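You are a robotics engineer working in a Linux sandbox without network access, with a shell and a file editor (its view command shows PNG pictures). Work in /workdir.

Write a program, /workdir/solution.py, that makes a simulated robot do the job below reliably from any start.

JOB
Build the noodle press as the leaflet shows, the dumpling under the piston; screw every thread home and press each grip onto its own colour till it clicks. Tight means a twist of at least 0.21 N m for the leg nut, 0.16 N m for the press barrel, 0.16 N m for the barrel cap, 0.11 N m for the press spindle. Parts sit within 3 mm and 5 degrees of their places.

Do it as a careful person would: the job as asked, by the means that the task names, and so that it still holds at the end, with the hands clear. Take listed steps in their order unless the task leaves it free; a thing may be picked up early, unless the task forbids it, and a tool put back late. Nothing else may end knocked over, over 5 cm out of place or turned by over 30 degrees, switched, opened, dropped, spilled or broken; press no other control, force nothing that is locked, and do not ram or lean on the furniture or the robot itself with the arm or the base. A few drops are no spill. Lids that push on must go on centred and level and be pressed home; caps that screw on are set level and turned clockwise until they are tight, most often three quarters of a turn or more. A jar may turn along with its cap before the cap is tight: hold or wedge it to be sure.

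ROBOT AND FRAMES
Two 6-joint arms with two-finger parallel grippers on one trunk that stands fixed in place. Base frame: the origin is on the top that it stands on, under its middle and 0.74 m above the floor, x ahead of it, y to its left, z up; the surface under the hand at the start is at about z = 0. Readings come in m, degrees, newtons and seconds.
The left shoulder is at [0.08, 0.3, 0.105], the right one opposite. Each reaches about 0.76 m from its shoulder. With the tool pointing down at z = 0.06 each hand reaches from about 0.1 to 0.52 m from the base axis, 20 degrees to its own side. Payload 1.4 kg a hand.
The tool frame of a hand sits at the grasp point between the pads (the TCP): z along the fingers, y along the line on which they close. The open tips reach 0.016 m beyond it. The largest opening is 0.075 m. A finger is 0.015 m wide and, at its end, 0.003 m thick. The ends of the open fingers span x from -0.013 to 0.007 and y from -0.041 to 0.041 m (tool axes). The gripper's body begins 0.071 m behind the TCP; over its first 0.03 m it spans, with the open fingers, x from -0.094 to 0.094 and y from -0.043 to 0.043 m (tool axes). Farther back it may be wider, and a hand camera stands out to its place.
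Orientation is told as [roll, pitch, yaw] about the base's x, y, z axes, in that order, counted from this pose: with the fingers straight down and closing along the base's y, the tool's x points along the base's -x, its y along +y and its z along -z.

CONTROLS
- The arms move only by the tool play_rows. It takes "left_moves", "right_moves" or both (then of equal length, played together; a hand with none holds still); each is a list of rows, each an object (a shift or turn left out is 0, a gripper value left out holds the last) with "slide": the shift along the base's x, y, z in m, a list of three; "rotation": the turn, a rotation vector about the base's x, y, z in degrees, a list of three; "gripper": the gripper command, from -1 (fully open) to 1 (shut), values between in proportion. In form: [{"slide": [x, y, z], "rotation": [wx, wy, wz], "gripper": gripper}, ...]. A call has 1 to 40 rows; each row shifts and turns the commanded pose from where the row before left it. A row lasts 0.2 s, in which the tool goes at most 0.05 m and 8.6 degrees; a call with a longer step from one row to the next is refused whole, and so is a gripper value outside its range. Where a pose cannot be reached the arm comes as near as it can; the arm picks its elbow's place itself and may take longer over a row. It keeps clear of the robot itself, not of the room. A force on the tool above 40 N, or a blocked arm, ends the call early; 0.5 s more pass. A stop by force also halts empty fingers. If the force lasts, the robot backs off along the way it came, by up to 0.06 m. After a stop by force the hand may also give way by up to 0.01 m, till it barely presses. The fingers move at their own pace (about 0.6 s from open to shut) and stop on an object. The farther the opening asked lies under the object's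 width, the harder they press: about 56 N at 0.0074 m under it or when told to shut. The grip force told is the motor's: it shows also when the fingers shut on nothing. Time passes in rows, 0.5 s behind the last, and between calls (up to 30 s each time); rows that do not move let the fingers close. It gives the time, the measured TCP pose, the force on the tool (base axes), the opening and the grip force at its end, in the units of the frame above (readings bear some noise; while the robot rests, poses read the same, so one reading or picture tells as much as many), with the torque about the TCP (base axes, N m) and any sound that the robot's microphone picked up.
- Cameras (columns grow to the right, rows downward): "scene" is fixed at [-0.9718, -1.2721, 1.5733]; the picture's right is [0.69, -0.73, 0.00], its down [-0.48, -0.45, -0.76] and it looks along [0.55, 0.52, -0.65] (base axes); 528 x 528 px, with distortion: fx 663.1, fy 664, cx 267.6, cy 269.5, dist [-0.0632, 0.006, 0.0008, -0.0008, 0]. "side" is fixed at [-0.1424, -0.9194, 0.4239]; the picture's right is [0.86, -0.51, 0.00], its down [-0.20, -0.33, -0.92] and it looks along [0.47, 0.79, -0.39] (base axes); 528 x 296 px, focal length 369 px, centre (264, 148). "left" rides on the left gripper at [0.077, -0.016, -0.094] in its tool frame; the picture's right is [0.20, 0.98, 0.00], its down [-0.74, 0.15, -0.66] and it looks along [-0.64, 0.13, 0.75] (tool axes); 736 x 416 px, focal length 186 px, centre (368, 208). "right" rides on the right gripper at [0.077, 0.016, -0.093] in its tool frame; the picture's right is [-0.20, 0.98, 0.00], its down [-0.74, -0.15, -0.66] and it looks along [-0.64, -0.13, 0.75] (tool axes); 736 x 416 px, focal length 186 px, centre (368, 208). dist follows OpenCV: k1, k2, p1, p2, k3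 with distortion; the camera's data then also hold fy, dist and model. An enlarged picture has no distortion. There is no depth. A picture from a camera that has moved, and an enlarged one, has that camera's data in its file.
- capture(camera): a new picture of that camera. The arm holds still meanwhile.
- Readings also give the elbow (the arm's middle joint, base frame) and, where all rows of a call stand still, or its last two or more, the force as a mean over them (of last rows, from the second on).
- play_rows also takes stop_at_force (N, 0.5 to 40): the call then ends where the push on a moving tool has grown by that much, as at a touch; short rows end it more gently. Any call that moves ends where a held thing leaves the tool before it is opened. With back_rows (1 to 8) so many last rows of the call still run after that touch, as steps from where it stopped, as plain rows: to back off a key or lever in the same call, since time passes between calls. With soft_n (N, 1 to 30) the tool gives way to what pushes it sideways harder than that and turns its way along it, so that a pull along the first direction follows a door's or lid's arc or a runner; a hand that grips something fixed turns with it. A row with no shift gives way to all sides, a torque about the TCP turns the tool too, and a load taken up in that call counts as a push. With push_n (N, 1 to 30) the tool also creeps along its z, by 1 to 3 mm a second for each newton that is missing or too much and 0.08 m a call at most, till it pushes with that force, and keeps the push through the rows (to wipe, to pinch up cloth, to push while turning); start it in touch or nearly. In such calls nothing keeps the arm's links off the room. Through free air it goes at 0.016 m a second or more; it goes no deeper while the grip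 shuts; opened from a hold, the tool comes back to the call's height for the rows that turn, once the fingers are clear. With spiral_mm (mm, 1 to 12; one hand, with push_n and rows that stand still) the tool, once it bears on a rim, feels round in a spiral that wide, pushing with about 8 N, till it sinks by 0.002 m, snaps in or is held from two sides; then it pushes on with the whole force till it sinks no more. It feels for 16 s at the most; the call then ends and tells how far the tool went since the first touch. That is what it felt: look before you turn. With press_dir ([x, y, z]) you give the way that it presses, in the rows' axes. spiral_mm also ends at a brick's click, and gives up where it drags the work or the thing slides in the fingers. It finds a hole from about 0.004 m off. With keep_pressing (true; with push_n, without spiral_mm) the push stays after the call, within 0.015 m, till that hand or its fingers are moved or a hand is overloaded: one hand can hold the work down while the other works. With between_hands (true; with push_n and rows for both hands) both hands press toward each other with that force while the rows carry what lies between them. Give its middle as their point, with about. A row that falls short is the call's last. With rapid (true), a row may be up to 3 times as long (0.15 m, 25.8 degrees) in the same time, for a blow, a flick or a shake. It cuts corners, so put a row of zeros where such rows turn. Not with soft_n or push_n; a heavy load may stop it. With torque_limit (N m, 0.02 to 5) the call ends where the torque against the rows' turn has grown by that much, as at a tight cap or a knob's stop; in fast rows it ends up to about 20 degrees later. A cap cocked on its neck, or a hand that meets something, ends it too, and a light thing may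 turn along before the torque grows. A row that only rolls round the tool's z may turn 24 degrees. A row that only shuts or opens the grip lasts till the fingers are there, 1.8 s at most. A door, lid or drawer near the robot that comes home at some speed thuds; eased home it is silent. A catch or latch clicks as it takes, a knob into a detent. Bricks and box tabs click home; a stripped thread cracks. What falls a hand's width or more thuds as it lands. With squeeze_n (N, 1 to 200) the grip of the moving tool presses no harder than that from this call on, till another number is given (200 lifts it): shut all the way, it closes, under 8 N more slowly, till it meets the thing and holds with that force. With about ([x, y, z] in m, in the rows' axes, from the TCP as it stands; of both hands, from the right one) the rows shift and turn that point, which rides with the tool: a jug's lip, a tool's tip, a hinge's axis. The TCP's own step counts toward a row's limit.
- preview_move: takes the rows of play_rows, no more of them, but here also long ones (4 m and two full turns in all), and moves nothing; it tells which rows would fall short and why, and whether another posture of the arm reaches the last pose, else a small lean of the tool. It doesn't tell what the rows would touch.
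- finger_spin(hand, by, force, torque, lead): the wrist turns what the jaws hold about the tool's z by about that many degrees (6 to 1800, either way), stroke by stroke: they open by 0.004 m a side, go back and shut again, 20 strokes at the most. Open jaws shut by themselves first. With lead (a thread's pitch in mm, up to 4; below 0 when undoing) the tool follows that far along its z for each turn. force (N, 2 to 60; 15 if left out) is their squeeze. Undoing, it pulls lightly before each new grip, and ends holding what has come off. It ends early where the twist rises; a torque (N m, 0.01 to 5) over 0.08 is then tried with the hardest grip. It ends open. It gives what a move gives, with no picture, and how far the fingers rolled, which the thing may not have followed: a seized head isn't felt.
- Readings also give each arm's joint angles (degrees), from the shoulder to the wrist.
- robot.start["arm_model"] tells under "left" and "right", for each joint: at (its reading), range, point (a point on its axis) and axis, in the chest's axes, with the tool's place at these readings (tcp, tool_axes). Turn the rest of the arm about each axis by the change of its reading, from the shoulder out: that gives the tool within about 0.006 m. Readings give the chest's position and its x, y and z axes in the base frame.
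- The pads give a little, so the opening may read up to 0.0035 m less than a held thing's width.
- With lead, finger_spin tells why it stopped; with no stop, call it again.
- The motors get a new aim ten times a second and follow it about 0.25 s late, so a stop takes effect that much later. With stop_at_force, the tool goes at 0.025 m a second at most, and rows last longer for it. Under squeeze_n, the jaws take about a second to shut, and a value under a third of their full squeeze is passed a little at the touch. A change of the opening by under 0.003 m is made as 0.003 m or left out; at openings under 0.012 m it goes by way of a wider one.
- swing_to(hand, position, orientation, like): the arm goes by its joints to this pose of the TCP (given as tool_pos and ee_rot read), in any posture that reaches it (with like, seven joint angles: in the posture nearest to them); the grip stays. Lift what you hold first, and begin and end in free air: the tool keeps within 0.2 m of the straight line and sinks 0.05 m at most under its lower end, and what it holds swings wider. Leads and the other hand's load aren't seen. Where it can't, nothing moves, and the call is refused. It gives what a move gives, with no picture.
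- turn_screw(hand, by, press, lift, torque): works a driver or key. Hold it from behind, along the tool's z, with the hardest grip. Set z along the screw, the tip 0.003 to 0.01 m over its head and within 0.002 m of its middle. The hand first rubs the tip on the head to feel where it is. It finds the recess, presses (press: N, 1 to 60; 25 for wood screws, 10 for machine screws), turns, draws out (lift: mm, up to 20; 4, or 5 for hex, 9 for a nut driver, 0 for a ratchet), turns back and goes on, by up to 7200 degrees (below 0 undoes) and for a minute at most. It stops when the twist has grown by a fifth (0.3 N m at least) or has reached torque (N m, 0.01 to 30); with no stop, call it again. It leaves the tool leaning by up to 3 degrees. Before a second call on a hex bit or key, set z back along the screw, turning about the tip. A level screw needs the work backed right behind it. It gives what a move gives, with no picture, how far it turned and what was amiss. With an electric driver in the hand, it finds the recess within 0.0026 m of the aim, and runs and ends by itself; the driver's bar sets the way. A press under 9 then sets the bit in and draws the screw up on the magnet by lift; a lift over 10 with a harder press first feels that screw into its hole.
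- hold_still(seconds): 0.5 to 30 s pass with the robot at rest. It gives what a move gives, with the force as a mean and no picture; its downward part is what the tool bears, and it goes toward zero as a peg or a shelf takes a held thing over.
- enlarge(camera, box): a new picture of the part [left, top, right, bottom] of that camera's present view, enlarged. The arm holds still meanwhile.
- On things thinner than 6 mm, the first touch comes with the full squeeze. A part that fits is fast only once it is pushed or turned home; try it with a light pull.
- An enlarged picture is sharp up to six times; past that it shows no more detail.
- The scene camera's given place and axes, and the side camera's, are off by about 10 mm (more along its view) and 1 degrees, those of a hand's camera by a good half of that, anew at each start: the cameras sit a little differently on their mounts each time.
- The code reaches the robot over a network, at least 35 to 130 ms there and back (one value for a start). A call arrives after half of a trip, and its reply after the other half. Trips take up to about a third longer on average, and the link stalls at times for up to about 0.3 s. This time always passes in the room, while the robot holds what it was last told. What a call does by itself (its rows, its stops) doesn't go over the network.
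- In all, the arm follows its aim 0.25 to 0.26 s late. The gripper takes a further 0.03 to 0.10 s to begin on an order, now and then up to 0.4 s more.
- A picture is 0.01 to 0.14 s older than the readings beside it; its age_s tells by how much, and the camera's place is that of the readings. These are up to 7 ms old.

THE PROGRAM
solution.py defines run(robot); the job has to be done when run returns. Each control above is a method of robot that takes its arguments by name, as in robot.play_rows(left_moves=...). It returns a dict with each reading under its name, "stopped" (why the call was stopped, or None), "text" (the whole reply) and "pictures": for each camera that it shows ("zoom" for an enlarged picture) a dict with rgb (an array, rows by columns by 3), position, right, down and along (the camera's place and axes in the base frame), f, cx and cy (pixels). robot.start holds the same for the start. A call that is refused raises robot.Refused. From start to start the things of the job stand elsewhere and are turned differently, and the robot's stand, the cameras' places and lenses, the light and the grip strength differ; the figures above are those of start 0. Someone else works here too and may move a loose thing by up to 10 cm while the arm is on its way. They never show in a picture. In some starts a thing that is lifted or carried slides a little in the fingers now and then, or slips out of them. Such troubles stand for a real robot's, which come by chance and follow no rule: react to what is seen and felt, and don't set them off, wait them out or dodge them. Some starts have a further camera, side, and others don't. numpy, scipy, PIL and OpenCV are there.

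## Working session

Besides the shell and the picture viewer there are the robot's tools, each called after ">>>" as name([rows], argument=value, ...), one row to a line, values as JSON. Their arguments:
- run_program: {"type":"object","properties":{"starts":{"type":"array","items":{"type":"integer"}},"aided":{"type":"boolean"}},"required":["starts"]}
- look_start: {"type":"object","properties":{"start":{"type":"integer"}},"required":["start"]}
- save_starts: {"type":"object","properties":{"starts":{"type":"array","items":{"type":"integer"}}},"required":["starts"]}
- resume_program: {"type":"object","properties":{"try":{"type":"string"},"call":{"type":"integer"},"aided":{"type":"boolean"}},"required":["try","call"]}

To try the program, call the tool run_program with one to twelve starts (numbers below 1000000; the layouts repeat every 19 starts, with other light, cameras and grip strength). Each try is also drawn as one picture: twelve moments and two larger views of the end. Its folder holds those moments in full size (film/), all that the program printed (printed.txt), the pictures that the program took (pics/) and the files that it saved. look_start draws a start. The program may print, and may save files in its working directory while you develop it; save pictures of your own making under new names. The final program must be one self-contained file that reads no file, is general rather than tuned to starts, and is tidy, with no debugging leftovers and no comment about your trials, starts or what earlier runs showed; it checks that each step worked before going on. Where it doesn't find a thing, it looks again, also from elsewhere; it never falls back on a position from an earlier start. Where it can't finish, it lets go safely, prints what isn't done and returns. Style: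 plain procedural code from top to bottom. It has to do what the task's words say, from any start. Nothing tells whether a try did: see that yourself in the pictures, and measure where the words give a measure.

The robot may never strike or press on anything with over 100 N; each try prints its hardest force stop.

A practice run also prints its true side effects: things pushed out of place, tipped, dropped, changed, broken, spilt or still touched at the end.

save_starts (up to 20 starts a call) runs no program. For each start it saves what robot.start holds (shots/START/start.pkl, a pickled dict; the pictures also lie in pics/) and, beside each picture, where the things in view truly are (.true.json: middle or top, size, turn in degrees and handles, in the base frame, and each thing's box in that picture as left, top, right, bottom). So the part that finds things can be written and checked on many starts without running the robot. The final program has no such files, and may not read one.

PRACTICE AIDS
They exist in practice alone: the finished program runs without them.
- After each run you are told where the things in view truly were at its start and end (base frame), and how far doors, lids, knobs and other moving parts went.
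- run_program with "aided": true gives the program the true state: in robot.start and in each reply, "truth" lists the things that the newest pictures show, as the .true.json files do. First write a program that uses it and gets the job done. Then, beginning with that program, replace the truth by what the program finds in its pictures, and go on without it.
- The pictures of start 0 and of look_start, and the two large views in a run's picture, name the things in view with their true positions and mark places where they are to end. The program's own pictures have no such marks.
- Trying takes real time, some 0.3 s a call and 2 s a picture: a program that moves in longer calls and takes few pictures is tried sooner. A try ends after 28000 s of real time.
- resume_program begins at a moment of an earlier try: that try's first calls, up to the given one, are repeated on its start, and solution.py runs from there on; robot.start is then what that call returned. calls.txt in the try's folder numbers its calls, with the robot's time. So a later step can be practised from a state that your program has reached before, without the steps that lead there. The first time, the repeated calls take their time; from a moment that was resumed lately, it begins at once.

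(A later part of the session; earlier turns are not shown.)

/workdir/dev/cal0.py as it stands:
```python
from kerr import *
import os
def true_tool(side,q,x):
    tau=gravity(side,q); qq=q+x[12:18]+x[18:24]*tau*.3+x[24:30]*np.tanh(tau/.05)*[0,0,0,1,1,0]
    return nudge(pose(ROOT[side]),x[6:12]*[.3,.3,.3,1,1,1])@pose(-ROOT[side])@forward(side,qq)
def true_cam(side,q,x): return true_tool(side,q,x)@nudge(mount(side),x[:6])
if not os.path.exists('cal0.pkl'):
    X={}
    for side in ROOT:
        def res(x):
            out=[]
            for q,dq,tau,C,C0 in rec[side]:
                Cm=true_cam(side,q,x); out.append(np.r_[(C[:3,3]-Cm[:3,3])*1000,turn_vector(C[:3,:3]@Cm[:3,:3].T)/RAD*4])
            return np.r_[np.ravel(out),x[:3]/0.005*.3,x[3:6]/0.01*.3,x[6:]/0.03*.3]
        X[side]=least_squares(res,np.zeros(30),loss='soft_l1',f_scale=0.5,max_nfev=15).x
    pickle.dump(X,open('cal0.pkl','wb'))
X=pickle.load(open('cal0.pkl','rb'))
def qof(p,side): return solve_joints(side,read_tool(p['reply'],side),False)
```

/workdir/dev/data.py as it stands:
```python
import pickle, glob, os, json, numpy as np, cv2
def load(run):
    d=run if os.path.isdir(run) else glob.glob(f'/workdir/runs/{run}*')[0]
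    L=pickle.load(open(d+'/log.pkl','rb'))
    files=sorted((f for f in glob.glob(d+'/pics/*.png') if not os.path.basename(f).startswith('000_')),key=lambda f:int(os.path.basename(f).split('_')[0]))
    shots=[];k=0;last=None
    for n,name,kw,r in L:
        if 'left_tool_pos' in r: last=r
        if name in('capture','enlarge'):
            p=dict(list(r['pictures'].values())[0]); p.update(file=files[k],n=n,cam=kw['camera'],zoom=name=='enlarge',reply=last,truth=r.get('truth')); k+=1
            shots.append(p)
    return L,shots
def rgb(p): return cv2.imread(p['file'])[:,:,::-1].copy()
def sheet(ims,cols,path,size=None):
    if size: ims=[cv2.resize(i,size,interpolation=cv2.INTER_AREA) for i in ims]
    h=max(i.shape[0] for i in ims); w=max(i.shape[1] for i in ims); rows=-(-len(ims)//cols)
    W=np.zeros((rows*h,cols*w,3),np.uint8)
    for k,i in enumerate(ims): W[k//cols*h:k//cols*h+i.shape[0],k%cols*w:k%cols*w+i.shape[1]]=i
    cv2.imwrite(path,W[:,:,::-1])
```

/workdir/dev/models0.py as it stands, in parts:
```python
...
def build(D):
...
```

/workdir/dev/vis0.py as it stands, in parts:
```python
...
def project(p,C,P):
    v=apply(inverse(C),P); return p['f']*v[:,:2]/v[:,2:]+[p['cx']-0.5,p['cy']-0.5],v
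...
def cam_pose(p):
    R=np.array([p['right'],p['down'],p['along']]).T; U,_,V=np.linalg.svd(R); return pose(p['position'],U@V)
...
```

View /workdir/pics/a.png

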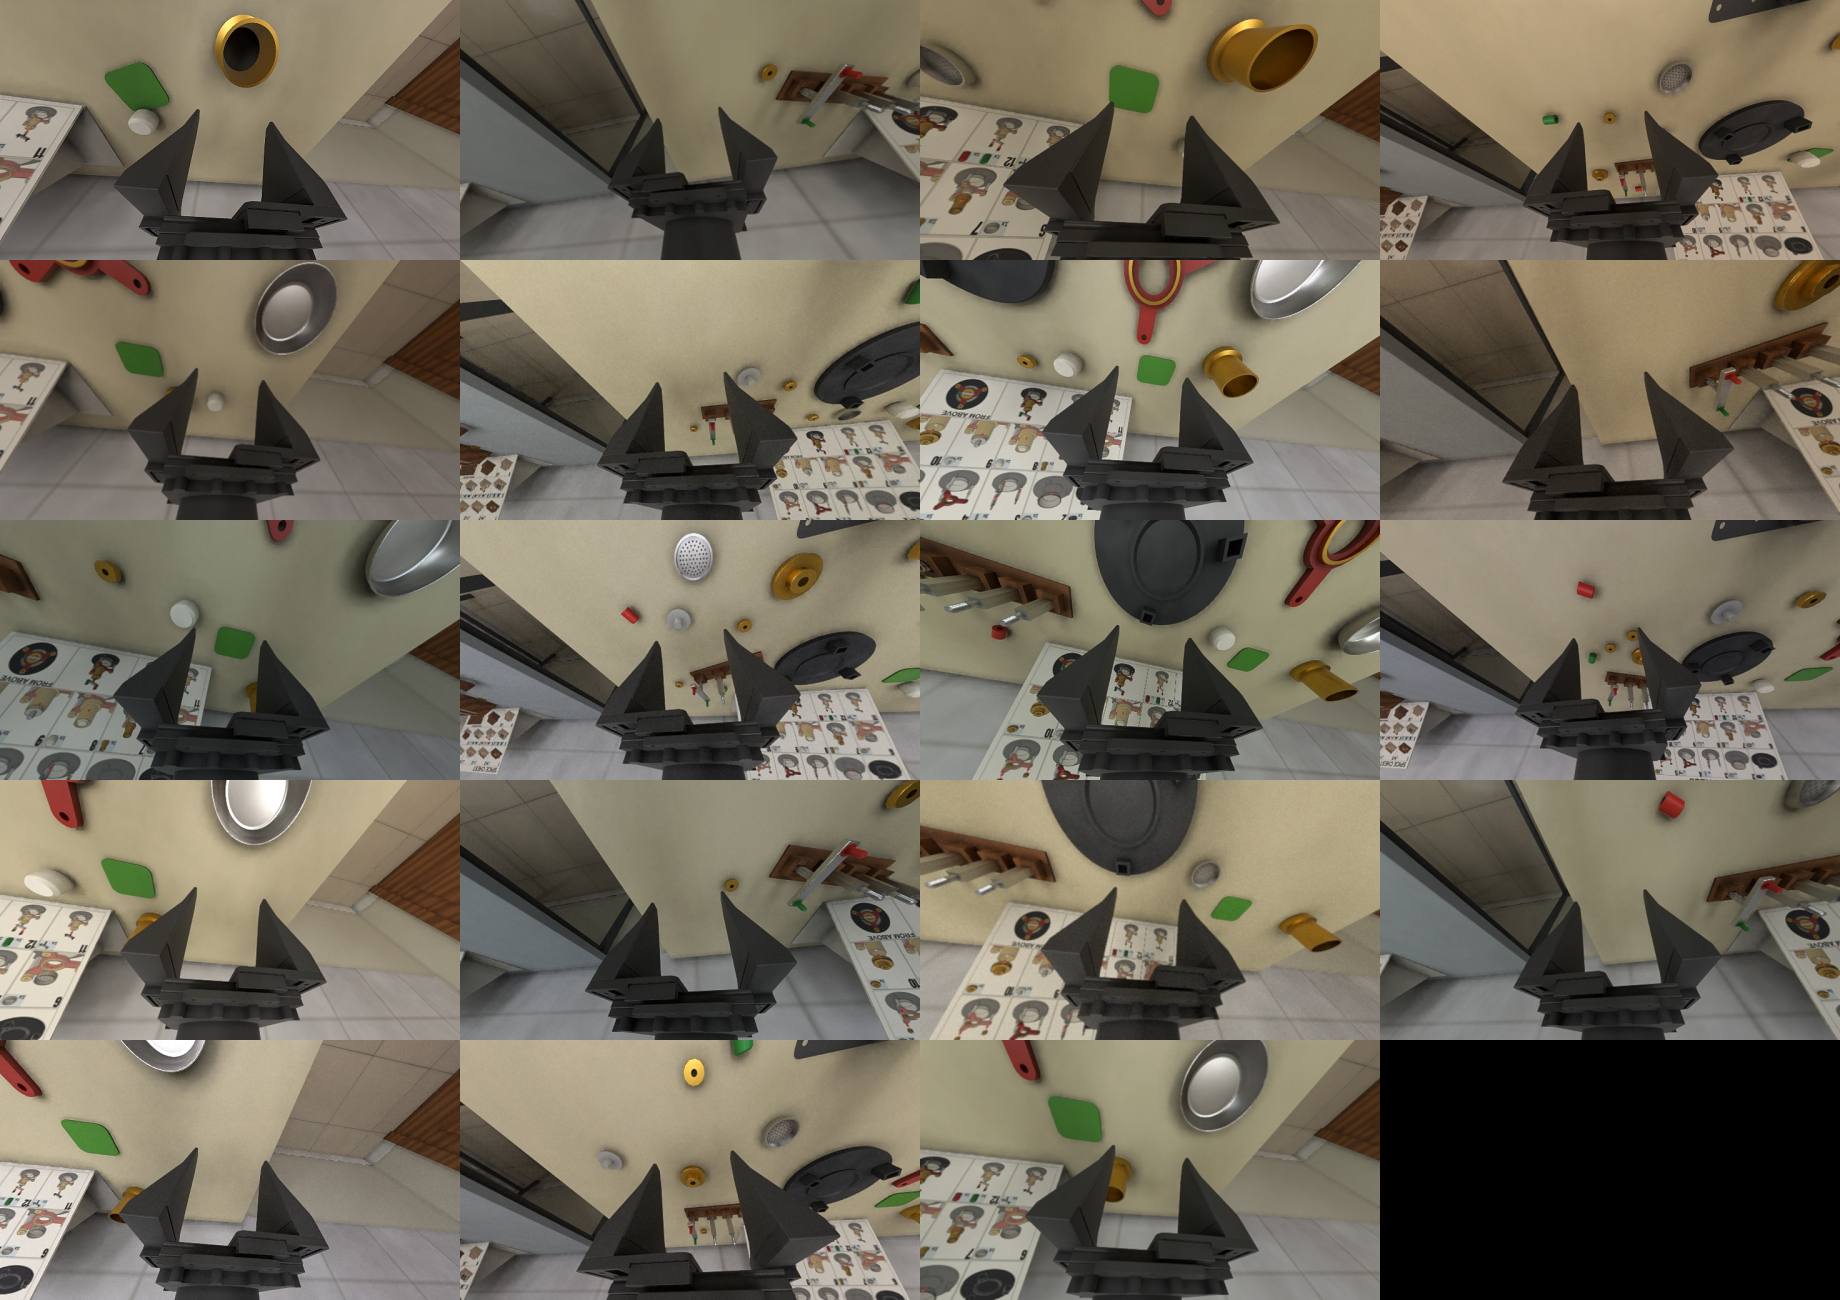

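```bash
mkdir -p /workdir/src; cd /workdir/src
cat > p1_arm.py <<'E'
"""Builds the noodle press of the leaflet with two arms and their hand cameras.

One Kalman filter holds the arms' calibration and the pose of every part. It is fed by
fitting the parts' edges in the hand cameras' pictures. Lengths are in m, angles in radians.
"""

import cv2
import numpy as np
from scipy.spatial import ConvexHull
from scipy.spatial.transform import Rotation

DEG = np.pi / 180
MM = 0.001
UP = np.array([0.0, 0.0, 1.0])
SIDES = ("left", "right")
OTHER = {"left": "right", "right": "left"}
chance = np.random.default_rng(1)


# ---------------------------------------------------------------- poses

def turn(vector):
    return Rotation.from_rotvec(vector).as_matrix()


def turn_vector(axes):
    return Rotation.from_matrix(axes).as_rotvec()


def pose(position=(0, 0, 0), axes=np.eye(3)):
    position = np.asarray(position, float)
    frame = np.zeros(np.broadcast_shapes(position.shape[:-1], axes.shape[:-2]) + (4, 4))
    frame[..., :3, :3], frame[..., :3, 3], frame[..., 3, 3] = axes, position, 1
    return frame


def spin(axis, angle):
    """The turn about the x, y or z axis (0, 1, 2) as a pose."""
    frame = np.zeros(np.shape(angle) + (4, 4)) + np.eye(4)
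    a, b = (axis + 1) % 3, (axis + 2) % 3
    frame[..., a, a] = frame[..., b, b] = np.cos(angle)
    frame[..., b, a], frame[..., a, b] = np.sin(angle), -np.sin(angle)
    return frame


def raised(height):
    return pose(np.multiply.outer(height, UP))


def inverse(frame):
    axes = np.swapaxes(frame[..., :3, :3], -1, -2)
    return pose(-(axes @ frame[..., :3, 3:])[..., 0], axes)


def apply(frame, points):
    points = np.asarray(points, float)
    shift = frame[..., None, :3, 3] if points.ndim > 1 else frame[..., :3, 3]
    return points @ np.swapaxes(frame[..., :3, :3], -1, -2) + shift


def nudge(twist):
    return pose(twist[..., :3], turn(twist[..., 3:]))


def twist_of(frame):
    return np.concatenate([frame[..., :3, 3], turn_vector(frame[..., :3, :3])], axis=-1)


def adjoint(frame):
    """Carries a small motion given in the frame's own axes over to its parent's."""
    result = np.zeros((6, 6))
    result[:3, :3] = result[3:, 3:] = frame[:3, :3]
    result[:3, 3:] = np.cross(frame[:3, 3], frame[:3, :3].T).T
    return result


def between(first, last, shares):
    """Poses on the straight way from one pose to another."""
    return first @ nudge(np.multiply.outer(shares, twist_of(inverse(first) @ last)))


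def length(vectors):
    return np.linalg.norm(vectors, axis=-1)


def lean(frame):
    return np.arccos(np.clip(frame[..., 2, 2], -1, 1))


def heading(frame):
    return np.arctan2(frame[..., 1, 0], frame[..., 0, 0])


# ---------------------------------------------------------------- the arms as they are drawn

ROOT = {"left": np.array([0.06, 0.3, 0.105]), "right": np.array([0.06, -0.3, 0.105])}
LINKS = np.array([[0, 0, 0], [0.02, 0, 0], [0, 0, 0.264], [0.245, 0, 0.06], [0, 0, -0.074], [0, 0, 0]])
LINK_MASS = np.array([0, 1.4, 0.95, 0.4, 0.35, 0.6])
LINK_MIDDLE = np.array([[0, 0, 0], [0, 0, 0.132], [0.13, 0, 0.05], [0, 0, -0.06], [0, 0, -0.01], [0, 0, -0.07]])
JOINT_AXIS = (2, 1, 1, 1, 0, 2)
JOINT_LOW = np.array([-140, -86, -86, -176, -86, -116]) * DEG
JOINT_HIGH = np.array([140, 116, 83, -3, 86, 116]) * DEG
DOWNWARD = spin(1, np.pi)
WRIST_TO_TOOL = pose([-0.044, 0, -0.1663]) @ DOWNWARD
WIDEST = 0.075


def chain(joints):
    """The six links' frames and the tool's, seen from the arm's root."""
    frames = [np.eye(4)]
    for index in range(6):
        frames.append(frames[-1] @ pose(LINKS[index]) @ spin(JOINT_AXIS[index], joints[..., index]))
    return np.stack(frames[1:] + [frames[-1] @ WRIST_TO_TOOL], axis=-3)


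def solve_chain(tool):
    """The joint angles for tool poses seen from the arm's root; NaN where they are too far."""
    wrist = tool @ inverse(WRIST_TO_TOOL)
    swing = np.arctan2(wrist[..., 1, 3], wrist[..., 0, 3])
    local = spin(2, -swing) @ wrist
    pitch = np.arctan2(local[..., 0, 2], local[..., 2, 2])
    tilt = -np.arcsin(np.clip(local[..., 1, 2], -1, 1))
    roll = np.arctan2(local[..., 1, 0], local[..., 1, 1])
    out = local[..., 0, 3] - LINKS[1, 0] - LINKS[4, 2] * np.sin(pitch)
    up = local[..., 2, 3] - LINKS[4, 2] * np.cos(pitch)
    upper, fore, span = LINKS[2, 2], length(LINKS[3]), np.hypot(out, up)
    span = np.where((span > 0.08) & (span < upper + fore - 0.004), span, np.nan)
    shoulder = np.arctan2(out, up) - np.arccos((upper**2 + span**2 - fore**2) / (2 * upper * span))
    elbow = np.arccos((span**2 - upper**2 - fore**2) / (2 * upper * fore)) - np.arctan2(LINKS[3, 0], LINKS[3, 2])
    return np.stack([swing, shoulder, elbow, pitch - shoulder - elbow, tilt, roll], axis=-1)


def joint_room(joints):
    """How far the nearest joint is from its stop; below zero for what can't be reached."""
    return np.nan_to_num(np.minimum(joints - JOINT_LOW, JOINT_HIGH - joints).min(axis=-1), nan=-9.0)


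def gravity_torques(joints):
    frames = chain(joints)[..., :6, :, :]
    middles = (frames[..., :3, :3] @ LINK_MIDDLE[..., None])[..., 0] + frames[..., :3, 3]
    torques = []
    for index, axis in enumerate(JOINT_AXIS):
        lever = LINK_MASS[index:] @ (middles[..., index:, :] - frames[..., index, None, :3, 3])
        torques.append((np.cross(lever, -9.81 * UP) * frames[..., index, :3, axis]).sum(axis=-1))
    return np.stack(torques, axis=-1)


def camera_mount(side):
    mirror = 1 if side == "left" else -1
    right, along = np.array([0.2028 * mirror, 0.9792, 0]), np.array([-0.6428, 0.1332 * mirror, 0.7544])
    axes = Rotation.from_matrix(np.c_[right, np.cross(along, right), along]).as_matrix()
    return pose([0.0775, -0.016 * mirror, -0.093], axes)
E
cat > ../dev/look1.py <<'E'
from data import *
L,sh=load('005')
for i,p in enumerate(sh):
    print(i,p['n'],p['cam'],'Z' if p['zoom'] else 'w',round(p['f']),np.round(p['position'],2),np.round(p['along'],2),end=' | ' if i%2==0 else '\n')
E
cd ../dev; python look1.py | head -80; python - <<'E'
import pickle
s=pickle.load(open('/workdir/shots/0/start.pkl','rb'))
import json
for t in json.load(open('/workdir/shots/0/pics/000_scene.true.json'))['things'] if isinstance(json.load(open('/workdir/shots/0/pics/000_scene.true.json')),dict) else json.load(open('/workdir/shots/0/pics/000_scene.true.json')): print({k:v for k,v in t.items() if k!='box'})
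E
```

```text
0 3 right w 186 [ 0.15 -0.2   0.3 ] [ 0.7   0.05 -0.72] | 1 4 right Z 359 [ 0.15 -0.2   0.3 ] [ 0.7   0.05 -0.72]
2 6 right w 186 [ 0.38 -0.18  0.27] [ 0.14 -0.78 -0.61] | 3 7 right Z 466 [ 0.38 -0.18  0.27] [ 0.14 -0.78 -0.61]
4 9 right w 186 [ 0.28 -0.36  0.29] [ 0.42 -0.46 -0.78] | 5 10 right Z 449 [ 0.28 -0.36  0.29] [ 0.42 -0.46 -0.78]
6 12 right w 186 [ 0.33 -0.32  0.27] [ 0.29  0.27 -0.92] | 7 13 right Z 417 [ 0.33 -0.32  0.27] [ 0.29  0.27 -0.92]
8 15 right w 186 [ 0.13 -0.15  0.24] [ 0.76  0.32 -0.56] | 9 16 right Z 345 [ 0.13 -0.15  0.24] [ 0.76  0.32 -0.56]
10 18 right w 186 [ 0.12 -0.34  0.23] [ 0.7  -0.17 -0.7 ] | 11 19 right Z 631 [ 0.12 -0.34  0.23] [ 0.7  -0.17 -0.7 ]
12 21 right w 186 [ 0.23 -0.16  0.27] [ 0.71 -0.29 -0.65] | 13 22 right Z 685 [ 0.23 -0.16  0.27] [ 0.71 -0.29 -0.65]
14 24 right w 186 [ 0.25 -0.21  0.26] [ 0.48  0.53 -0.7 ] | 15 25 right Z 1155 [ 0.25 -0.21  0.26] [ 0.48  0.53 -0.7 ]
16 27 right w 186 [ 0.14 -0.43  0.24] [ 0.79 -0.43 -0.43] | 17 28 right Z 548 [ 0.14 -0.43  0.24] [ 0.79 -0.43 -0.43]
18 30 right w 186 [ 0.13 -0.46  0.28] [ 0.83 -0.38 -0.41] | 19 31 right Z 606 [ 0.13 -0.46  0.28] [ 0.83 -0.38 -0.41]
20 33 right w 186 [ 0.18 -0.39  0.27] [ 0.23 -0.51 -0.83] | 21 34 right Z 992 [ 0.18 -0.39  0.27] [ 0.23 -0.51 -0.83]
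22 36 right w 186 [ 0.31 -0.17  0.33] [ 0.38 -0.23 -0.9 ] | 23 37 right Z 315 [ 0.31 -0.17  0.33] [ 0.38 -0.23 -0.9 ]
24 39 right w 186 [ 0.16 -0.23  0.25] [ 0.56 -0.65 -0.51] | 25 40 right Z 565 [ 0.16 -0.23  0.25] [ 0.56 -0.65 -0.51]
26 42 right w 186 [ 0.2  -0.31  0.24] [ 0.71  0.31 -0.63] | 27 43 right Z 506 [ 0.2  -0.31  0.24] [ 0.71  0.31 -0.63]
28 45 right w 186 [ 0.24 -0.31  0.22] [ 0.77 -0.55 -0.34] | 29 46 right Z 435 [ 0.24 -0.31  0.22] [ 0.77 -0.55 -0.34]
30 48 right w 186 [ 0.22 -0.15  0.24] [ 0.38  0.75 -0.55] | 31 49 right Z 428 [ 0.22 -0.15  0.24] [ 0.38  0.75 -0.55]
32 51 right w 186 [ 0.07 -0.52  0.24] [ 0.94  0.13 -0.33] | 33 52 right Z 575 [ 0.07 -0.52  0.24] [ 0.94  0.13 -0.33]
34 54 right w 186 [ 0.16 -0.22  0.29] [ 0.71 -0.43 -0.56] | 35 55 right Z 798 [ 0.16 -0.22  0.29] [ 0.71 -0.43 -0.56]
36 57 right w 186 [ 0.25 -0.13  0.28] [ 0.81  0.08 -0.58] | 37 58 right Z 1209 [ 0.25 -0.13  0.28] [ 0.81  0.08 -0.58]
38 60 right w 186 [ 0.18 -0.47  0.27] [ 0.51 -0.15 -0.85] | 39 61 right Z 673 [ 0.18 -0.47  0.27] [ 0.51 -0.15 -0.85]
40 63 right w 186 [ 0.37 -0.34  0.3 ] [ 0.48 -0.66 -0.58] | 41 64 right Z 447 [ 0.37 -0.34  0.3 ] [ 0.48 -0.66 -0.58]
42 66 right w 186 [ 0.19 -0.33  0.29] [ 0.06 -0.78 -0.63] | 43 67 right Z 958 [ 0.19 -0.33  0.29] [ 0.06 -0.78 -0.63]
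44 69 right w 186 [ 0.17 -0.22  0.25] [ 0.56 -0.07 -0.83] | 45 70 right Z 297 [ 0.17 -0.22  0.25] [ 0.56 -0.07 -0.83]
46 72 right w 186 [ 0.38 -0.24  0.25] [ 0.25 -0.76 -0.6 ] | 47 73 right Z 331 [ 0.38 -0.24  0.25] [ 0.25 -0.76 -0.6 ]
48 75 right w 186 [ 0.22 -0.35  0.28] [ 0.67  0.53 -0.52] | 49 76 right Z 484 [ 0.22 -0.35  0.28] [ 0.67  0.53 -0.52]
50 78 right w 186 [ 0.22 -0.32  0.24] [ 0.74 -0.55 -0.39] | 51 79 right Z 484 [ 0.22 -0.32  0.24] [ 0.74 -0.55 -0.39]
52 81 right w 186 [ 0.14 -0.17  0.23] [ 0.7   0.55 -0.45] | 53 82 right Z 388 [ 0.14 -0.17  0.23] [ 0.7   0.55 -0.45]
54 84 right w 186 [ 0.13 -0.53  0.25] [ 0.7   0.38 -0.61] | 55 85 right Z 691 [ 0.13 -0.53  0.25] [ 0.7   0.38 -0.61]
56 87 right w 186 [ 0.16 -0.34  0.2 ] [ 0.27  0.86 -0.42] | 57 88 right Z 527 [ 0.16 -0.34  0.2 ] [ 0.27  0.86 -0.42]
58 90 right w 186 [ 0.31 -0.31  0.28] [ 0.76  0.51 -0.4 ] | 59 91 right Z 1090 [ 0.31 -0.31  0.28] [ 0.76  0.51 -0.4 ]
60 93 right w 186 [ 0.15 -0.39  0.3 ] [ 0.75 -0.4  -0.54] | 61 94 right Z 697 [ 0.15 -0.39  0.3 ] [ 0.75 -0.4  -0.54]
62 96 right w 186 [ 0.19 -0.41  0.2 ] [ 0.9   0.25 -0.35] | 63 97 right Z 430 [ 0.19 -0.41  0.2 ] [ 0.9   0.25 -0.35]
64 99 right w 186 [ 0.25 -0.29  0.27] [ 0.5  -0.48 -0.72] | 65 100 right Z 1005 [ 0.25 -0.29  0.27] [ 0.5  -0.48 -0.72]
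66 102 right w 186 [ 0.31 -0.31  0.3 ] [ 0.6   0.65 -0.46] | 67 103 right Z 295 [ 0.31 -0.31  0.3 ] [ 0.6   0.65 -0.46]
68 105 right w 186 [ 0.31 -0.26  0.24] [ 0.38 -0.47 -0.8 ] | 69 106 right Z 410 [ 0.31 -0.26  0.24] [ 0.38 -0.47 -0.8 ]
70 108 right w 186 [ 0.26 -0.41  0.24] [ 0.43  0.62 -0.66] | 71 109 right Z 461 [ 0.26 -0.41  0.24] [ 0.43  0.62 -0.66]
72 113 left w 186 [0.19 0.16 0.24] [ 0.74 -0.35 -0.57] | 73 114 left Z 344 [0.19 0.16 0.24] [ 0.74 -0.35 -0.57]
74 116 left w 186 [0.25 0.29 0.33] [ 0.1  -0.64 -0.76] | 75 117 left Z 417 [0.25 0.29 0.33] [ 0.1  -0.64 -0.76]
76 119 left w 186 [0.14 0.35 0.22] [ 0.73 -0.49 -0.48] | 77 120 left Z 335 [0.14 0.35 0.22] [ 0.73 -0.49 -0.48]
78 122 left w 186 [0.22 0.21 0.2 ] [ 0.52 -0.72 -0.46] | 79 123 left Z 931 [0.22 0.21 0.2 ] [ 0.52 -0.72 -0.46]
80 125 left w 186 [0.27 0.4  0.24] [ 0.67 -0.45 -0.59] | 81 126 left Z 519 [0.27 0.4  0.24] [ 0.67 -0.45 -0.59]
82 128 left w 186 [0.17 0.07 0.25] [ 0.68  0.05 -0.73] | 83 129 left Z 283 [0.17 0.07 0.25] [ 0.68  0.05 -0.73]
84 131 left w 186 [0.22 0.37 0.25] [ 0.04 -0.64 -0.77] | 85 132 left Z 404 [0.22 0.37 0.25] [ 0.04 -0.64 -0.77]
86 134 left w 186 [0.13 0.14 0.25] [ 0.59 -0.19 -0.79] | 87 135 left Z 306 [0.13 0.14 0.25] [ 0.59 -0.19 -0.79]
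88 137 left w 186 [0.23 0.16 0.24] [ 0.4   0.59 -0.7 ] | 89 138 left Z 856 [0.23 0.16 0.24] [ 0.4   0.59 -0.7 ]
90 140 left w 186 [0.4  0.23 0.25] [ 0.18  0.81 -0.56] | 91 141 left Z 414 [0.4  0.23 0.25] [ 0.18  0.81 -0.56]
92 143 left w 186 [0.24 0.05 0.33] [ 0.44  0.06 -0.9 ] | 93 144 left Z 345 [0.24 0.05 0.33] [ 0.44  0.06 -0.9 ]
94 146 left w 186 [0.11 0.29 0.25] [ 0.71 -0.26 -0.65] | 95 147 left Z 389 [0.11 0.29 0.25] [ 0.71 -0.26 -0.65]
96 149 left w 186 [0.28 0.21 0.28] [-0.3  -0.87 -0.39] | 97 150 left Z 327 [0.28 0.21 0.28] [-0.3  -0.87 -0.39]
98 152 left w 186 [0.27 0.19 0.26] [ 0.59 -0.52 -0.62] | 99 153 left Z 1018 [0.27 0.19 0.26] [ 0.59 -0.52 -0.62]
100 155 left w 186 [0.28 0.37 0.28] [ 0.22 -0.66 -0.72] | 101 156 left Z 582 [0.28 0.37 0.28] [ 0.22 -0.66 -0.72]
102 158 left w 186 [0.19 0.08 0.31] [ 0.65 -0.06 -0.76] | 103 159 left Z 350 [0.19 0.08 0.31] [ 0.65 -0.06 -0.76]
104 161 left w 186 [0.26 0.27 0.26] [ 0.52 -0.11 -0.85] | 105 162 left Z 317 [0.26 0.27 0.26] [ 0.52 -0.11 -0.85]
106 164 left w 186 [0.13 0.18 0.26] [ 0.68 -0.38 -0.63] | 107 165 left Z 285 [0.13 0.18 0.26] [ 0.68 -0.38 -0.63]
108 167 left w 186 [0.28 0.22 0.2 ] [ 0.65 -0.67 -0.36] | 109 168 left Z 856 [0.28 0.22 0.2 ] [ 0.65 -0.67 -0.36]
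110 170 left w 186 [0.18 0.26 0.23] [ 0.74  0.51 -0.44] | 111 171 left Z 552 [0.18 0.26 0.23] [ 0.74  0.51 -0.44]
112 173 left w 186 [0.13 0.08 0.23] [ 0.85 -0.11 -0.52] | 113 174 left Z 307 [0.13 0.08 0.23] [ 0.85 -0.11 -0.52]
114 176 left w 186 [0.3  0.31 0.28] [ 0.13 -0.53 -0.84] | 115 177 left Z 393 [0.3  0.31 0.28] [ 0.13 -0.53 -0.84]
116 179 left w 186 [0.19 0.15 0.24] [ 0.37 -0.56 -0.74] | 117 180 left Z 262 [0.19 0.15 0.24] [ 0.37 -0.56 -0.74]
118 182 left w 186 [0.3  0.2  0.27] [ 0.23 -0.82 -0.53] | 119 183 left Z 766 [0.3  0.2  0.27] [ 0.23 -0.82 -0.53]
120 185 left w 186 [0.19 0.35 0.28] [ 0.86  0.01 -0.5 ] | 121 186 left Z 625 [0.19 0.35 0.28] [ 0.86  0.01 -0.5 ]
122 188 left w 186 [0.27 0.12 0.25] [-0.62 -0.46 -0.63] | 123 189 left Z 310 [0.27 0.12 0.25] [-0.62 -0.46 -0.63]
124 191 left w 186 [0.27 0.44 0.26] [ 0.35 -0.73 -0.59] | 125 192 left Z 391 [0.27 0.44 0.26] [ 0.35 -0.73 -0.59]
126 194 left w 186 [0.19 0.28 0.23] [ 0.49 -0.69 -0.53] | 127 195 left Z 316 [0.19 0.28 0.23] [ 0.49 -0.69 -0.53]
128 197 left w 186 [0.23 0.27 0.24] [ 0.44 -0.83 -0.35] | 129 198 left Z 1014 [0.23 0.27 0.24] [ 0.44 -0.83 -0.35]
130 200 left w 186 [0.19 0.41 0.26] [ 0.93 -0.06 -0.36] | 131 201 left Z 573 [0.19 0.41 0.26] [ 0.93 -0.06 -0.36]
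132 203 left w 186 [0.26 0.15 0.26] [ 0.72 -0.34 -0.6 ] | 133 204 left Z 295 [0.26 0.15 0.26] [ 0.72 -0.34 -0.6 ]
134 206 left w 186 [0.18 0.33 0.26] [ 0.16  0.56 -0.81] | 135 207 left Z 381 [0.18 0.33 0.26] [ 0.16  0.56 -0.81]
136 209 left w 186 [0.16 0.25 0.23] [ 0.27 -0.82 -0.5 ] | 137 210 left Z 325 [0.16 0.25 0.23] [ 0.27 -0.82 -0.5 ]
138 212 left w 186 [0.27 0.28 0.24] [ 0.53  0.34 -0.77] | 139 213 left Z 820 [0.27 0.28 0.24] [ 0.53  0.34 -0.77]
140 215 left w 186 [0.28 0.1  0.26] [ 0.55  0.72 -0.42] | 141 216 left Z 650 [0.28 0.1  0.26] [ 0.55  0.72 -0.42]
142 218 left w 186 [0.22 0.07 0.3 ] [ 0.32  0.21 -0.92] | 143 219 left Z 288 [0.22 0.07 0.3 ] [ 0.32  0.21 -0.92]
{'name': 'press base', 'centre': [0.271, -0.11, 0.018], 'size': [0.2, 0.2, 0.036], 'yaw': -90.0, 'tilt': 0, 'foot_top_z': [0.0, 0.036]}
{'name': 'noodle dish', 'centre': [0.197, 0.315, 0.014], 'size': [0.113, 0.11, 0.029], 'yaw': 89.0, 'tilt': 0, 'foot_top_z': [0.0, 0.029]}
{'name': 'press leg', 'centre': [0.377, -0.289, 0.054], 'size': [0.014, 0.014, 0.096], 'yaw': -90.0, 'tilt': 0, 'foot_top_z': [0.006, 0.102]}
{'name': 'press leg', 'centre': [0.377, -0.339, 0.054], 'size': [0.014, 0.014, 0.096], 'yaw': -90.0, 'tilt': 0, 'foot_top_z': [0.006, 0.102]}
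{'name': 'press leg', 'centre': [0.377, -0.389, 0.054], 'size': [0.014, 0.014, 0.096], 'yaw': -90.0, 'tilt': 0, 'foot_top_z': [0.006, 0.102]}
{'name': 'press top plate', 'centre': [0.161, 0.113, 0.009], 'size': [0.164, 0.146, 0.017], 'yaw': -107.0, 'tilt': 0, 'foot_top_z': [0.0, 0.017]}
{'name': 'noodle die', 'centre': [0.176, -0.401, 0.008], 'size': [0.054, 0.054, 0.015], 'yaw': -166.0, 'tilt': 0, 'foot_top_z': [0.0, 0.015]}
{'name': 'rice dumpling', 'centre': [0.484, 0.149, 0.02], 'size': [0.042, 0.042, 0.036], 'yaw': 95.0, 'tilt': 8, 'foot_top_z': [-0.002, 0.042]}
{'name': 'press piston', 'centre': [0.246, -0.279, 0.015], 'size': [0.048, 0.048, 0.03], 'yaw': -157.0, 'tilt': 0, 'foot_top_z': [0.0, 0.03]}
{'name': 'leg nut', 'centre': [0.416, -0.161, 0.007], 'size': [0.028, 0.028, 0.014], 'yaw': 70.0, 'tilt': 0, 'foot_top_z': [0.0, 0.014]}
{'name': 'leg nut', 'centre': [0.004, -0.213, 0.007], 'size': [0.028, 0.028, 0.014], 'yaw': 132.0, 'tilt': 0, 'foot_top_z': [0.0, 0.014]}
{'name': 'leg nut', 'centre': [0.032, -0.11, 0.007], 'size': [0.028, 0.028, 0.014], 'yaw': -141.0, 'tilt': 0, 'foot_top_z': [0.0, 0.014]}
{'name': 'press barrel', 'centre': [0.343, 0.299, 0.039], 'size': [0.072, 0.072, 0.078], 'yaw': 100.0, 'tilt': 0, 'foot_top_z': [0.0, 0.078]}
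{'name': 'barrel cap', 'centre': [0.2, -0.536, 0.014], 'size': [0.062, 0.062, 0.027], 'yaw': -172.0, 'tilt': 0, 'foot_top_z': [0.0, 0.027]}
{'name': 'press spindle', 'centre': [0.377, -0.449, 0.046], 'size': [0.104, 0.016, 0.079], 'yaw': 0.0, 'tilt': 0, 'foot_top_z': [0.006, 0.085]}
{'name': 'red spindle grip', 'centre': [0.272, -0.39, 0.011], 'size': [0.021, 0.021, 0.028], 'yaw': -85.0, 'tilt': 90, 'foot_top_z': [0.0, 0.021]}
```

```bash
cd /workdir/dev; cat > look2.py <<'E'
from cal0 import *
L,sh=load('005')
def cam(p): return true_cam(p['cam'],qof(p,p['cam']),X[p['cam']])
def rect2(p,z,x0,x1,y0,y1,s,grid=10):
    xs=np.arange(x1,x0,-1/s)/1000; ys=np.arange(y1,y0,-1/s)/1000
    P=np.stack(np.broadcast_arrays(xs[:,None],ys[None,:],z),-1).reshape(-1,3)
    u,v=project(p,cam(p),P); u[v[:,2]<0]=-9; u=u.reshape(len(xs),len(ys),2).astype(np.float32)
    im=cv2.convertScaleAbs(cv2.remap(rgb(p),u[...,0],u[...,1],cv2.INTER_LINEAR),alpha=1.3)
    for k in range(0,y1-y0,grid): im[::5,int(k*s)]=(0,255,255)
    for k in range(0,x1-x0,grid): im[int(k*s),::5]=(0,255,255)
    return im
if __name__=='__main__':
    ims=[rect2(sh[i],z,337,417,-509,-229,2.5) for i in (12,22,65) for z in (0.006,0.026)]
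    ims+=[rgb(sh[i])[:,:700][100:] for i in (65,39)]
    ims+=[rgb(sh[i])[:,:700] for i in (122,36)]
    A=np.vstack([np.hstack(ims[k:k+2]) for k in range(0,10,2)]); cv2.imwrite('/workdir/pics/a.png',A[:,:,::-1])
E
python look2.py
```

```text
(no output)
```

View /workdir/pics/a.png

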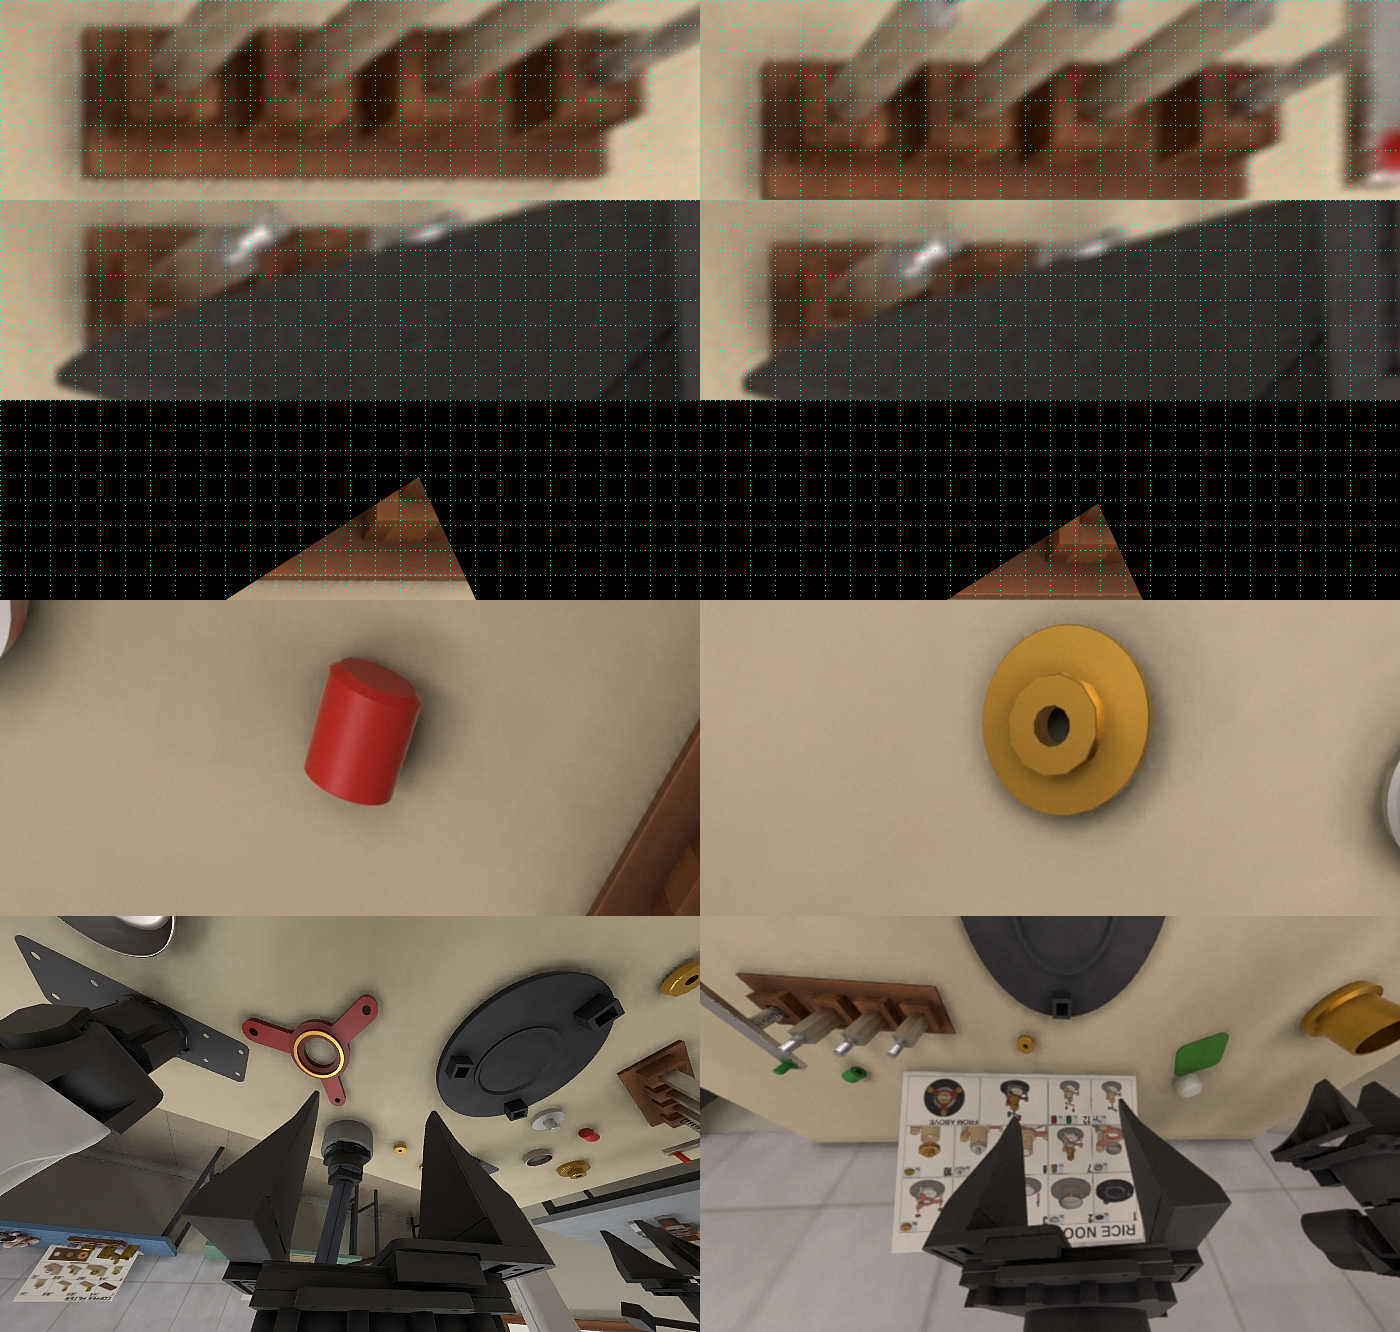

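```bash
cd /workdir/dev; cat > look3.py <<'E'
from look2 import *
def ray(p,u,C=None):
    C=cam(p) if C is None else C; d=C[:3,:3]@[(u[0]+.5-p['cx'])/p['f'],(u[1]+.5-p['cy'])/p['f'],1]; return C[:3,3],d
def hit(p,u,z,C=None):
    o,d=ray(p,u,C); return o+d*(z-o[2])/d[2]
p=sh[36]
a,b=hit(p,(203,155),0.003),hit(p,(437,159),0.003); print(a,b)
o,d=ray(p,(192,336)); print(o+d*(a[1]-o[1])/d[1])
p=sh[122]; print('pole',hit(p,(348,204),0),hit(p,(325,222),0.02),hit(p,(375,222),0.02),'plate',hit(p,(17,20),0),hit(p,(248,128),0),hit(p,(245,166),0))
# scene pictures, top-down at z=0
import glob,json
ims=[]
for n in range(19):
    s=pickle.load(open(f'/workdir/shots/{n}/start.pkl','rb')); q=s['pictures']['scene']; C=cam_pose(q)
    xs=np.arange(900,-150,-3)/1000; ys=np.arange(700,-750,-3)/1000
    P=np.stack(np.broadcast_arrays(xs[:,None],ys[None,:],0),-1).reshape(-1,3)
    v=apply(inverse(C),P); m=v[:,:2]/v[:,2:]; r2=(m**2).sum(1,keepdims=True); m=m*(1+q['dist'][0]*r2); u=(m*q['f']+[q['cx'],q['cy']]).reshape(len(xs),len(ys),2).astype(np.float32)
    im=cv2.convertScaleAbs(cv2.remap(q['rgb'],u[...,0],u[...,1],cv2.INTER_CUBIC),alpha=1.2)
    for x in (0.5,0.6,0.7): im[int((0.9-x)/.003),::4]=(0,0,255)
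    for y in (0.5,0,-0.5): im[::4,int((0.7-y)/.003)]=(0,0,255)
    cv2.putText(im,str(n),(5,25),0,.8,(255,0,0),2); ims.append(im)
sheet(ims[:12],4,'/workdir/pics/a.png',(420,304))
E
python look3.py
```

```text
[ 0.482 -0.381  0.003] [0.477 0.046 0.003]
[ 0.637 -0.381  0.264]
pole [0.041 0.023 0.   ] [-0.009  0.045  0.02 ] [ 0.044 -0.036  0.02 ] plate [ 0.092  0.397 -0.   ] [0.097 0.203 0.   ] [ 0.029  0.198 -0.   ]
```

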